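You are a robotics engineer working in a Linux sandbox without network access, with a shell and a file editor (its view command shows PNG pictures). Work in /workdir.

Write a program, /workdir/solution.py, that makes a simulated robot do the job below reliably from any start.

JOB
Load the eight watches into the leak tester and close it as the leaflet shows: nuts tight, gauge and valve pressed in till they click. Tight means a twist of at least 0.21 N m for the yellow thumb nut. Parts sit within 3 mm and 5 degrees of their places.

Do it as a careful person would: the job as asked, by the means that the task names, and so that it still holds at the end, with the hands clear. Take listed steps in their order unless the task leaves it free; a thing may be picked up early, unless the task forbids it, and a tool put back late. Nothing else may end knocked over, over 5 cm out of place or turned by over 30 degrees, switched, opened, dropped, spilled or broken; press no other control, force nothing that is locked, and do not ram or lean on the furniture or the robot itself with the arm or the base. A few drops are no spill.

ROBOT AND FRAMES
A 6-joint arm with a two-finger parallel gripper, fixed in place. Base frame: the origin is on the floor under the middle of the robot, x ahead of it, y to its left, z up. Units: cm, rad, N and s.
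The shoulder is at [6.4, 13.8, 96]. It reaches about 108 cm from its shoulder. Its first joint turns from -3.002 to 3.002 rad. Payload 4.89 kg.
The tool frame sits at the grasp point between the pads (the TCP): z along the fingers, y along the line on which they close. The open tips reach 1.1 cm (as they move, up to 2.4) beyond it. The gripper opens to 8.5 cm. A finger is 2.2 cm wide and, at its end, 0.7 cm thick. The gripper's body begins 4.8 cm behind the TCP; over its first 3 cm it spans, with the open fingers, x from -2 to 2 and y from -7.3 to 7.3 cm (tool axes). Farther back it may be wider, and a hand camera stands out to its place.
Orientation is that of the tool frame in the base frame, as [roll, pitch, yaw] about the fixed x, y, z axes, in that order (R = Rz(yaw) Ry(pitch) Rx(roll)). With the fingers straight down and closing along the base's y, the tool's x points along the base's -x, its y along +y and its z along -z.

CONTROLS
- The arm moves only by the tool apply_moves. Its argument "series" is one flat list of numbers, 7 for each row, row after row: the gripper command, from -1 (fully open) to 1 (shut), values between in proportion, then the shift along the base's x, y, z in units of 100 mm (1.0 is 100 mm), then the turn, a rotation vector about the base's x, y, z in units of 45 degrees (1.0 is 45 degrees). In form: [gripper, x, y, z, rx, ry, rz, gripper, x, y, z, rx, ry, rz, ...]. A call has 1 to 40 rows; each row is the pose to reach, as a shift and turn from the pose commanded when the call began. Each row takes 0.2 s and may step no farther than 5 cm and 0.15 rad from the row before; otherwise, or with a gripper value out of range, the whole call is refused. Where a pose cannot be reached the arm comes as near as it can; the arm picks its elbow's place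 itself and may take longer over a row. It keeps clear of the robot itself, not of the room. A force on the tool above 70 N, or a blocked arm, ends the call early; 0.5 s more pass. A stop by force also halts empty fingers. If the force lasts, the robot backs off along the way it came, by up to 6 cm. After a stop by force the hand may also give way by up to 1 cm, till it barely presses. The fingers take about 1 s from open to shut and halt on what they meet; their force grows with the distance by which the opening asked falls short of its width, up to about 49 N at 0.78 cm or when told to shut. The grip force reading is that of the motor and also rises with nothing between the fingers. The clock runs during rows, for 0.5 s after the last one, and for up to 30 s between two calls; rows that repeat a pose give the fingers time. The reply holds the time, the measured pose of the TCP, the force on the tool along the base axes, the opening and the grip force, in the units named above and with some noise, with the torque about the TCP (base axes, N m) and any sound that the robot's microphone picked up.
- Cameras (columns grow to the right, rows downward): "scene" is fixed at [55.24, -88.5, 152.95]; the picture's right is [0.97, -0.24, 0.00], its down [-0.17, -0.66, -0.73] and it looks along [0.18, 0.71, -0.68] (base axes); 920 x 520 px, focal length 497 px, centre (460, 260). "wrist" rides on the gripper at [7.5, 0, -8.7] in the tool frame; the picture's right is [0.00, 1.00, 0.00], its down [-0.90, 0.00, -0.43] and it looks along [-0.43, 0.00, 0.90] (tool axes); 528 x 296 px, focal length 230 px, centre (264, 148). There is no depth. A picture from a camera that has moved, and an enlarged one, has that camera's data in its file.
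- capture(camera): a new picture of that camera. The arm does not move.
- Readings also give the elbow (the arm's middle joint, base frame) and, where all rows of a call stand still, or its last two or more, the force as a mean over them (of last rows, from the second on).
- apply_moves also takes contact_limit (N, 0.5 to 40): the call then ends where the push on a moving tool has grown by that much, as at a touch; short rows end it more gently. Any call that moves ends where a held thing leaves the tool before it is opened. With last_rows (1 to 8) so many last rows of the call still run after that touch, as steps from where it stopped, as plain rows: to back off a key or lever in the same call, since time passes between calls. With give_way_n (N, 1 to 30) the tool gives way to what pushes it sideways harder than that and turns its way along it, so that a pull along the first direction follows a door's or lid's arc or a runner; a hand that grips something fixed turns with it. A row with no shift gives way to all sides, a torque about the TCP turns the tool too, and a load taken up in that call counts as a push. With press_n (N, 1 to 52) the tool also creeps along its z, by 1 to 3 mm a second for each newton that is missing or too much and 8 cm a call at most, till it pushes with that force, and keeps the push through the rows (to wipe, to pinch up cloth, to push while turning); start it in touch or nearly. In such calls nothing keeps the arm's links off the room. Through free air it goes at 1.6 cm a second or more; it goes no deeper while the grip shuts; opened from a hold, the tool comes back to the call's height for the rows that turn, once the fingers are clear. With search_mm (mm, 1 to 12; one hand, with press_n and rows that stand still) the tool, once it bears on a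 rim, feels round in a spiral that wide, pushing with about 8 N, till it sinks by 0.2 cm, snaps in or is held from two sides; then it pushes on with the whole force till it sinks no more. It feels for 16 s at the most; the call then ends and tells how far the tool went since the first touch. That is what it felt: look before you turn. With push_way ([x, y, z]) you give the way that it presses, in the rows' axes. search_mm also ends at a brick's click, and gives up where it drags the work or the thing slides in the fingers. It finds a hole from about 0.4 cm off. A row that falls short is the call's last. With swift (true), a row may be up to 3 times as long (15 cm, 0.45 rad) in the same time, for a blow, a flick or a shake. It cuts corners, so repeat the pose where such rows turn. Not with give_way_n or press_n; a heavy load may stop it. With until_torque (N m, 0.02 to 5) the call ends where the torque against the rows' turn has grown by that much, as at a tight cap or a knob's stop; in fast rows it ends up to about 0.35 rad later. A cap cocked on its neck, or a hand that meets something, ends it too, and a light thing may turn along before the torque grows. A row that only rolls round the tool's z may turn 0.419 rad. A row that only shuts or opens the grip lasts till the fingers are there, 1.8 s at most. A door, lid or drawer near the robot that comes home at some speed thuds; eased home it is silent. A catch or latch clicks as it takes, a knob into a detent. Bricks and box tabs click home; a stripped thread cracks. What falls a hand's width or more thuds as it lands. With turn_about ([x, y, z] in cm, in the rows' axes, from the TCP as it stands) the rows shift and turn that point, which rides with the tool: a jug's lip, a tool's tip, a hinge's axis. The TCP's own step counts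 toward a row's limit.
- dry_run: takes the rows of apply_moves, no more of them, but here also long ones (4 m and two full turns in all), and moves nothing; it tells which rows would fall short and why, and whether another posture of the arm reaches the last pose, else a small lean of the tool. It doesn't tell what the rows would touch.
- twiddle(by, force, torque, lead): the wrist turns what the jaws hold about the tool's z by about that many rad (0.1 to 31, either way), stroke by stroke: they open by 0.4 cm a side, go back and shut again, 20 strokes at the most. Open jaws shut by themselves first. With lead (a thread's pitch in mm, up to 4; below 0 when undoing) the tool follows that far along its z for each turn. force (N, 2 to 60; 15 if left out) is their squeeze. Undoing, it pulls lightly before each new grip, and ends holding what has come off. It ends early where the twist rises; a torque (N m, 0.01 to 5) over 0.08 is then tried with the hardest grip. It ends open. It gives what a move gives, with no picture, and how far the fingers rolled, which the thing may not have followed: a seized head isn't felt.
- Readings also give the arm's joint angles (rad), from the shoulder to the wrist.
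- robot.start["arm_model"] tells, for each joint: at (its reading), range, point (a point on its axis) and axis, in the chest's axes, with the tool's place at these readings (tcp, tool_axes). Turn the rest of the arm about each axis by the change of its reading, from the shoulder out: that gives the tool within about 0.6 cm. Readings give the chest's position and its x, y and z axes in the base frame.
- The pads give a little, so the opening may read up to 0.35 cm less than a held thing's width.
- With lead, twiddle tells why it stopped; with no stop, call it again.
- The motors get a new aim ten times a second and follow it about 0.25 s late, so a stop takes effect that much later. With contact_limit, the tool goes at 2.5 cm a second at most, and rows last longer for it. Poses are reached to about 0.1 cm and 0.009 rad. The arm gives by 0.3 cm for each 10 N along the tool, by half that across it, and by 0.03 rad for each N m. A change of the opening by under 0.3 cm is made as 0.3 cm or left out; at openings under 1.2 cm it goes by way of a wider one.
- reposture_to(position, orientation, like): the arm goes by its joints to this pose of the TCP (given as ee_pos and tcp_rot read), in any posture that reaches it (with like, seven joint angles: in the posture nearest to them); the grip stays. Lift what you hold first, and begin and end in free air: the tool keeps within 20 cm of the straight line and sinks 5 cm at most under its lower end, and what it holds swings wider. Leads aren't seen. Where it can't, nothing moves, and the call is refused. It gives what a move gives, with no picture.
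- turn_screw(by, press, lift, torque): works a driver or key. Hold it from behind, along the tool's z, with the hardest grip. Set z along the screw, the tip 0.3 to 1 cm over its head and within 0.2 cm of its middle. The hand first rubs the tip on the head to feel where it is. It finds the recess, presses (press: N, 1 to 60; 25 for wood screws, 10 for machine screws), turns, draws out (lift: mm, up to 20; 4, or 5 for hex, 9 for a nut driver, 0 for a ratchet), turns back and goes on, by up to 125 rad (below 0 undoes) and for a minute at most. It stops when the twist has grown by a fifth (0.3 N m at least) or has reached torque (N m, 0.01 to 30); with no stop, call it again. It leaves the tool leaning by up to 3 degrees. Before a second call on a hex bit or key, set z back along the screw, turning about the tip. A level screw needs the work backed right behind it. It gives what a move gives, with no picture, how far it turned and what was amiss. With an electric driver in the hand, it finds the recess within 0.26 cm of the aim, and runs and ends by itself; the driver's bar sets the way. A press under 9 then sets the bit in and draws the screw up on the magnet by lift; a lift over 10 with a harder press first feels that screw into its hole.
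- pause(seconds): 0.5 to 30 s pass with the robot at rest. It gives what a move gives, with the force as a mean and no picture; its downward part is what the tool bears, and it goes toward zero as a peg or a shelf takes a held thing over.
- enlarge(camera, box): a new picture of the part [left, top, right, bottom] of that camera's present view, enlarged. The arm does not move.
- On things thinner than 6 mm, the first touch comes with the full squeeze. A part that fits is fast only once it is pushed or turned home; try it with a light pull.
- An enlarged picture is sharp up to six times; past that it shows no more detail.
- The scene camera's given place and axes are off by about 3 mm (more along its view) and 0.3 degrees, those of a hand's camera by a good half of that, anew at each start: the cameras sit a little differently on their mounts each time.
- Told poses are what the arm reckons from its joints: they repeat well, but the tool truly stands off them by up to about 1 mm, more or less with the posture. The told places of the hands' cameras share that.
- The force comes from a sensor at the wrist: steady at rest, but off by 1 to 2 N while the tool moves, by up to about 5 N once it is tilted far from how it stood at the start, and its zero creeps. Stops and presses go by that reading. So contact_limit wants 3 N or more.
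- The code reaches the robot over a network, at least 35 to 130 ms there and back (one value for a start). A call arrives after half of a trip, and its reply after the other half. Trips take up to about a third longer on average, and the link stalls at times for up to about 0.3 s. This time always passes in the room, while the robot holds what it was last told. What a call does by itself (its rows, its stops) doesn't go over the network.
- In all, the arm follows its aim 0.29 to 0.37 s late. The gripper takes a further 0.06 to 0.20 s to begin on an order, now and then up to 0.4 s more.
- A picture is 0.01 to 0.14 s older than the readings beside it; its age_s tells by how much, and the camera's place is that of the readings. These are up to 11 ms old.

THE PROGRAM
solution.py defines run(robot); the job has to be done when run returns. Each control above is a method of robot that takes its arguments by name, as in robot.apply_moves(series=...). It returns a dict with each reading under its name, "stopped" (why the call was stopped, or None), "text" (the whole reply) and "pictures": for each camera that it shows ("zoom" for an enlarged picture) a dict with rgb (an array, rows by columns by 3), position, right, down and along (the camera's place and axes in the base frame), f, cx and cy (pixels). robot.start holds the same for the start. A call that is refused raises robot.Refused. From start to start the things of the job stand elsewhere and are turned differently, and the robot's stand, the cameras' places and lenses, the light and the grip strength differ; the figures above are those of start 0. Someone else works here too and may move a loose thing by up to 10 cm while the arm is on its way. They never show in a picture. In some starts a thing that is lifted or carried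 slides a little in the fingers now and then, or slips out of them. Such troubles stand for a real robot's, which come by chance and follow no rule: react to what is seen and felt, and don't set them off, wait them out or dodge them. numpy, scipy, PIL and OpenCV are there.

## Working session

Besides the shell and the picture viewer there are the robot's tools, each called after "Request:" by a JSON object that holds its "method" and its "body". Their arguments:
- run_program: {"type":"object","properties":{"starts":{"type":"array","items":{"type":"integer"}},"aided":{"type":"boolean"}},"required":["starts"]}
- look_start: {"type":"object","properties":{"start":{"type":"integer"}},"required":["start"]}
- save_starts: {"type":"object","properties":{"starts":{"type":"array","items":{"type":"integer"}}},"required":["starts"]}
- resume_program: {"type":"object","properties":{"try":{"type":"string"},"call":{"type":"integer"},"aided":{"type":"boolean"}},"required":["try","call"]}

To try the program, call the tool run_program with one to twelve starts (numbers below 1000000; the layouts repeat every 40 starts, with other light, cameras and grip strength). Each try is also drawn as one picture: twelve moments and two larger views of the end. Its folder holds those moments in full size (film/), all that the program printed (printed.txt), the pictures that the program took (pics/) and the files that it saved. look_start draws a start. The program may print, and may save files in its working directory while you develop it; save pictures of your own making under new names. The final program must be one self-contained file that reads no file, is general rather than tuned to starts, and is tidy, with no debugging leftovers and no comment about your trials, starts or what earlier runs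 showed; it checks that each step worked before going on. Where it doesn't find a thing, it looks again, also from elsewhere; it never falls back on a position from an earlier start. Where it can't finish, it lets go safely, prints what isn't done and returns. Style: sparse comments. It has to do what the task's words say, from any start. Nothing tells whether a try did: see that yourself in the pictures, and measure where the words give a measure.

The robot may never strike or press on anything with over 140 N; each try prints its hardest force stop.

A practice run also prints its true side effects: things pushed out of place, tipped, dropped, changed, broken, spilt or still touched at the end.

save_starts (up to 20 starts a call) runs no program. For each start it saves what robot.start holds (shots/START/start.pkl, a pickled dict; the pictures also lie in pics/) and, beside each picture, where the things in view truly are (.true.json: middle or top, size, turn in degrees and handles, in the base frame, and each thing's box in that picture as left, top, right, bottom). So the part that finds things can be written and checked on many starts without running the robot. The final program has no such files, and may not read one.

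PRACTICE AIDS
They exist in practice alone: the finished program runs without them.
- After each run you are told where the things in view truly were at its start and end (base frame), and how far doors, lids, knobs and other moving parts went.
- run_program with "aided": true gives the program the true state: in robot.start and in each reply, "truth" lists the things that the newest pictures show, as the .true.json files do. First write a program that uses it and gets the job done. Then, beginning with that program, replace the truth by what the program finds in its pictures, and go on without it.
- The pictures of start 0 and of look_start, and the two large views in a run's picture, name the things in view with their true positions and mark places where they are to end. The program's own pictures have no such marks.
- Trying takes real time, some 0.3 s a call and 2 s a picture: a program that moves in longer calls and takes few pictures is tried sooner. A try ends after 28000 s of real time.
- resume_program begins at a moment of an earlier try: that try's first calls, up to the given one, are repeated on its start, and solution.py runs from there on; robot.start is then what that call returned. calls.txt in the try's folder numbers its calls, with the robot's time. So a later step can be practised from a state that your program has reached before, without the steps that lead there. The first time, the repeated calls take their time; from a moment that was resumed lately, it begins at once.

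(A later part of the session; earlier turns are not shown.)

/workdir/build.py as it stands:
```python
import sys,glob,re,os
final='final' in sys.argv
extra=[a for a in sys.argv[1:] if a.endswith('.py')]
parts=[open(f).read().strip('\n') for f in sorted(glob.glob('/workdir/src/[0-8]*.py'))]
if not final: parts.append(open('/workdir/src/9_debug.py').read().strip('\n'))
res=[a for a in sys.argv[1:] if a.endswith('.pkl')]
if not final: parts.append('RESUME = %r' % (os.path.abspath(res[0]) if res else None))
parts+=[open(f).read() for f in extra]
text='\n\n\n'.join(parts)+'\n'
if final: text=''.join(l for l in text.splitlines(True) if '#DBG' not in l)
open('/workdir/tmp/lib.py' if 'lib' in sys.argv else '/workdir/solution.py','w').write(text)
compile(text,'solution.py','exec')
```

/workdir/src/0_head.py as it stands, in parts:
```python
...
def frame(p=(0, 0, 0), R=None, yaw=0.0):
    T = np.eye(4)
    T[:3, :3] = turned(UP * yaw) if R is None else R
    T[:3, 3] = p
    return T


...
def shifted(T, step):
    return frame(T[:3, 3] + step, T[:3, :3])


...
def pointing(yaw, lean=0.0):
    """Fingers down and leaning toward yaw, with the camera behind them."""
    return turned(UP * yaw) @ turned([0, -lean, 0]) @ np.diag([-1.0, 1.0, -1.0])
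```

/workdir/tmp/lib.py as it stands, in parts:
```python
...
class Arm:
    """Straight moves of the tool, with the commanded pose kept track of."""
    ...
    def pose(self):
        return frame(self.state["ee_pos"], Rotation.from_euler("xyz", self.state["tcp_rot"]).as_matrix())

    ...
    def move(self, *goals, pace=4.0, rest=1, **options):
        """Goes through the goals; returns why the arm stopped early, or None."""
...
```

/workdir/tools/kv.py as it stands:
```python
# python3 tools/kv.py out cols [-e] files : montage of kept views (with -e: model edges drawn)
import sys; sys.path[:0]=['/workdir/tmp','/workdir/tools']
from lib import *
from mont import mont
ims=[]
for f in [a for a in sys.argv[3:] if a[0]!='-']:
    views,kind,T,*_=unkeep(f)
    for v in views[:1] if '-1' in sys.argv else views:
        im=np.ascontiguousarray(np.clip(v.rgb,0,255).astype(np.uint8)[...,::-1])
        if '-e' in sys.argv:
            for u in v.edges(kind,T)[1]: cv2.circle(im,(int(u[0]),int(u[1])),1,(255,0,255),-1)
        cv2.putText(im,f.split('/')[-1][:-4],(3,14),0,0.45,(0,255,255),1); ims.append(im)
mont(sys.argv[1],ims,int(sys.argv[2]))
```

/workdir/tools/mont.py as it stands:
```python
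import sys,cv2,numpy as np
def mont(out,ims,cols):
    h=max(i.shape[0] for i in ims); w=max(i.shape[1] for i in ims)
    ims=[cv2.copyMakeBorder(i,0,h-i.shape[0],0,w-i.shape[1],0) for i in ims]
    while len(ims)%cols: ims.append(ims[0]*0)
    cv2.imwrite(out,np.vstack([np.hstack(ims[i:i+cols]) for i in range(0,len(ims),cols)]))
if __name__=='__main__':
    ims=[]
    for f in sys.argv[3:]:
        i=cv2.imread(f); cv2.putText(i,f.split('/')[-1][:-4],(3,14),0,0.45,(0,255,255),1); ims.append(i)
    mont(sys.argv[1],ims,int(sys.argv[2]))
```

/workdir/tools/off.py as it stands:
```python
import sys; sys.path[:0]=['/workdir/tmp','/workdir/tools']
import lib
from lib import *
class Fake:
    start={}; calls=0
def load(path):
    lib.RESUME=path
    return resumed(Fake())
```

```bash
cd /workdir; python3 tools/kv.py tmp/a.png 3 -e runs/012_start0/k*_valve.pkl runs/012_start0/k*_gauge.pkl
```

```text
(no output)
```

View /workdir/tmp/a.png

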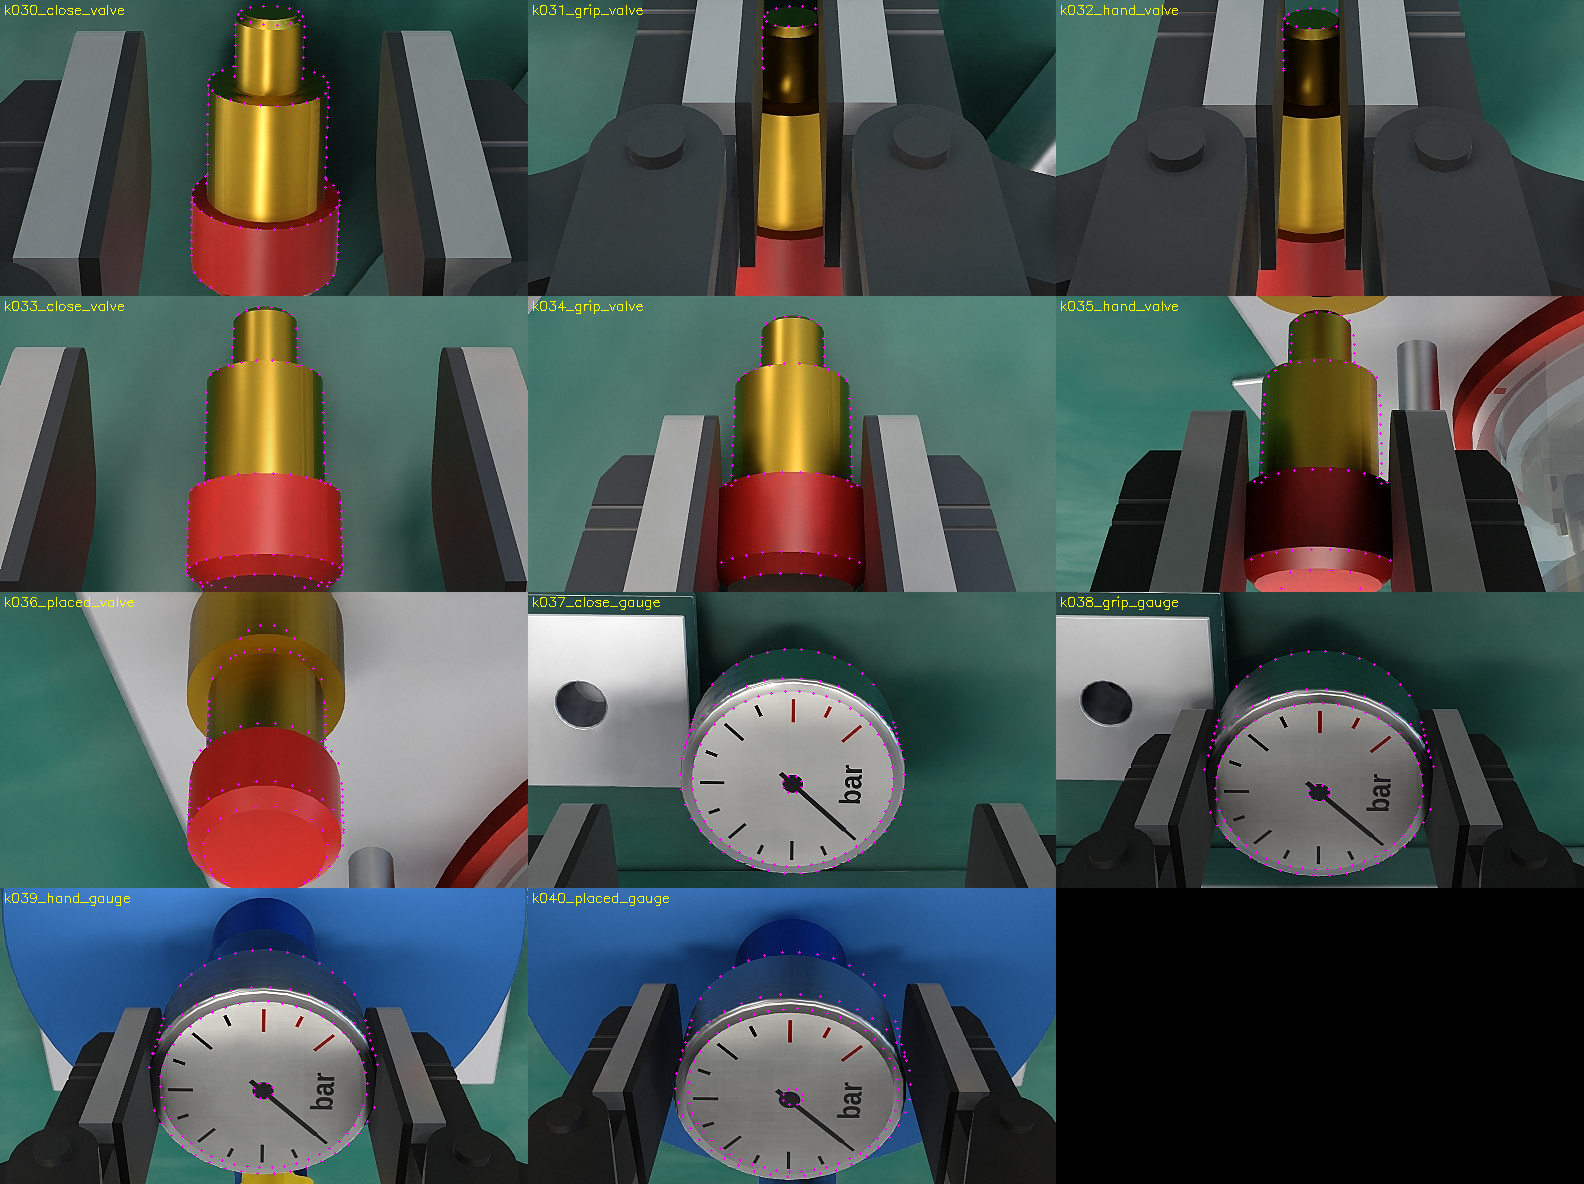

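```bash
cd /workdir
cat > tmp/exp1.py <<'E'
def run(robot):
    arm = Arm(robot)
    T = frame([80, 10, 95], pointing(0.3))
    arm.move(T)
    def e(): return np.round(arm.pose[:3, 3] - arm.aim[:3, 3], 2).tolist()
    out = [e()]
    for k in range(4):
        arm.move(T); out.append(e())
    print('hold', out)
    for step in (0.01, 0.03):
        out = []
        for k in list(range(1, 7)) + list(range(5, -1, -1)):
            arm.move(shifted(T, [0, step * k, 0])); out.append(round(arm.pose[1, 3] - 10, 2))
        print('y', step, [float(o) for o in out])
    for pace, rest in ((4, 1), (0.4, 1), (0.1, 1), (0.4, 10)):
        out = []
        for k in range(3):
            arm.move(shifted(T, [0, 0, 2])); arm.move(T, pace=pace, rest=rest); out.append(e())
        print('down', pace, rest, out)
    out = []
    for k in range(6):
        arm.move(shifted(T, [0.3 * k, 0.2 * k, 2])); arm.move(shifted(T, [0.3 * k, 0.2 * k, 0]), pace=0.4); out.append(e())
    print('other', out)
E
python3 build.py tmp/exp1.py
```

```text
(no output)
```

Request:
{"method": "run_program", "body": {"starts": [0]}}

```text
start 0: the program ran to its end; ended at 97 s after 65 calls; force stops 0; side effects: none; picture: runs/013_start0/film.png
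truly, at the start (base frame, cm): red sealing ring middle [96.0, 37.1, 75.5], turned -9.0 degrees; clear pressure barrel middle [94.7, 15.5, 77.5], turned 153.0 degrees; blue pressure lid middle [91.9, -37.6, 75.7], turned 172.0 degrees; carousel disc middle [73.4, 44.2, 74.8], turned -125.0 degrees; orange spacer middle [73.2, 15.7, 74.6], turned 2.0 degrees; sealed grey watch middle [84.3, -19.6, 74.5], turned 155.0 degrees; sealed grey watch middle [67.6, -18.9, 74.5], turned -157.0 degrees; sealed grey watch middle [66.9, -36.7, 74.5], turned -93.0 degrees; sealed grey watch middle [75.1, -26.3, 74.5], turned -25.0 degrees; carousel disc middle [72.8, 25.7, 74.8], turned 83.0 degrees; orange spacer middle [65.4, 14.0, 74.6], turned 60.0 degrees; sealed grey watch middle [75.5, -17.9, 74.5], turned -101.0 degrees; sealed grey watch middle [68.4, -46.1, 74.5], turned 172.0 degrees; sealed grey watch middle [68.1, -52.6, 74.5], turned 162.0 degrees; sealed grey watch middle [76.5, -40.8, 74.5], turned -72.0 degrees; yellow thumb nut middle [86.5, -58.1, 74.9], turned 74.0 degrees
truly, at the end (base frame, cm): red sealing ring middle [96.0, 37.1, 75.5], turned -9.0 degrees; clear pressure barrel middle [94.7, 15.5, 77.5], turned 153.0 degrees; blue pressure lid middle [91.9, -37.6, 75.7], turned 172.0 degrees; carousel disc middle [73.4, 44.2, 74.8], turned -125.0 degrees; orange spacer middle [73.2, 15.7, 74.6], turned 2.0 degrees; sealed grey watch middle [84.3, -19.6, 74.5], turned 155.0 degrees; sealed grey watch middle [67.6, -18.9, 74.5], turned -157.0 degrees; sealed grey watch middle [66.9, -36.7, 74.5], turned -93.0 degrees; sealed grey watch middle [75.1, -26.3, 74.5], turned -25.0 degrees; carousel disc middle [72.8, 25.7, 74.8], turned 83.0 degrees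; orange spacer middle [65.4, 14.0, 74.6], turned 60.0 degrees; sealed grey watch middle [75.5, -17.9, 74.5], turned -101.0 degrees; sealed grey watch middle [68.4, -46.1, 74.5], turned 172.0 degrees; sealed grey watch middle [68.1, -52.6, 74.5], turned 162.0 degrees; sealed grey watch middle [76.5, -40.8, 74.5], turned -72.0 degrees; yellow thumb nut middle [86.5, -58.1, 74.9], turned 74.0 degrees
hold [[0.01, 0.04, 0.03], [-0.01, 0.05, 0.03], [-0.01, 0.04, 0.03], [-0.01, 0.05, 0.03], [-0.01, 0.05, 0.03]]
y 0.01 [0.05, 0.05, 0.04, 0.04, 0.04, 0.05, 0.05, 0.05, 0.05, 0.05, 0.04, 0.05]
y 0.03 [0.05, 0.05, 0.05, 0.15, 0.15, 0.15, 0.15, 0.15, 0.15, 0.04, 0.04, 0.05]
down 4 1 [[0.01, 0.05, 0.03], [0.02, 0.03, 0.05], [0.02, 0.02, 0.03]]
down 0.4 1 [[0.03, 0.04, 0.06], [0.04, 0.04, 0.04], [0.0, 0.02, 0.06]]
down 0.1 1 [[0.01, -0.01, 0.0], [-0.01, -0.02, 0.02], [0.04, 0.05, 0.03]]
down 0.4 10 [[0.01, 0.04, -0.02], [-0.03, 0.03, 0.04], [-0.02, 0.0, 0.0]]
other [[-0.02, 0.05, 0.03], [0.01, 0.0, 0.06], [0.02, 0.05, 0.05], [0.02, -0.01, 0.04], [0.0, 0.01, -0.05], [0.0, 0.02, 0.01]]
```

```bash
cd /workdir; ls -l --time-style=full-iso runs/011_start0/c*.pkl runs/012_start0/c*.pkl runs/012_start0/log.txt | awk '{print $7,$9}'; grep "=====" runs/011_start0/log.txt | cut -c1-70 | tail -3; nproc
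```

```text
04:16:47.045301073 runs/011_start0/c028.pkl
04:17:04.720723279 runs/011_start0/c045.pkl
04:17:21.235362405 runs/011_start0/c066.pkl
04:18:27.879887623 runs/011_start0/c135.pkl
04:18:44.249429517 runs/011_start0/c152.pkl
04:19:02.651953620 runs/011_start0/c173.pkl
04:20:18.490121960 runs/011_start0/c257.pkl
04:20:34.604224219 runs/011_start0/c274.pkl
04:20:53.433026927 runs/011_start0/c291.pkl
04:21:13.374531499 runs/011_start0/c316.pkl
04:24:05.236784485 runs/011_start0/c336.pkl
04:27:00.935320062 runs/011_start0/c356.pkl
04:30:02.169730420 runs/011_start0/c390.pkl
05:37:39.828070095 runs/012_start0/c274.pkl
05:38:04.007772253 runs/012_start0/c299.pkl
05:38:24.068787643 runs/012_start0/c327.pkl
05:40:35.855630763 runs/012_start0/c350.pkl
05:42:56.986378350 runs/012_start0/c373.pkl
05:45:11.903104039 runs/012_start0/c414.pkl
05:47:35.312807790 runs/012_start0/c457.pkl
05:48:26.128260952 runs/012_start0/c497.pkl
05:48:49.760810511 runs/012_start0/log.txt
===== the second nut call 336 time 689.7 cpu 23
===== the third nut call 356 time 903.1 cpu 24
===== the valve call 390 time 1122.7 cpu 25
2
```

```bash
cd /workdir; python3 tools/kv.py tmp/a.png 4 $(ls runs/011_start0/k*_close_watch.pkl | head -4) $(ls runs/011_start0/k*_grip_watch.pkl | head -4) $(ls runs/011_start0/k*_close_watch.pkl | tail -4) $(ls runs/011_start0/k*_grip_watch.pkl | tail -4); python3 -c "
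import cv2; a=cv2.imread('tmp/a.png'); import numpy as np
a=np.hstack([a[:,528*i+74:528*i+454] for i in range(4)]); cv2.imwrite('tmp/a.png',a)"
```

```text
(no output)
```

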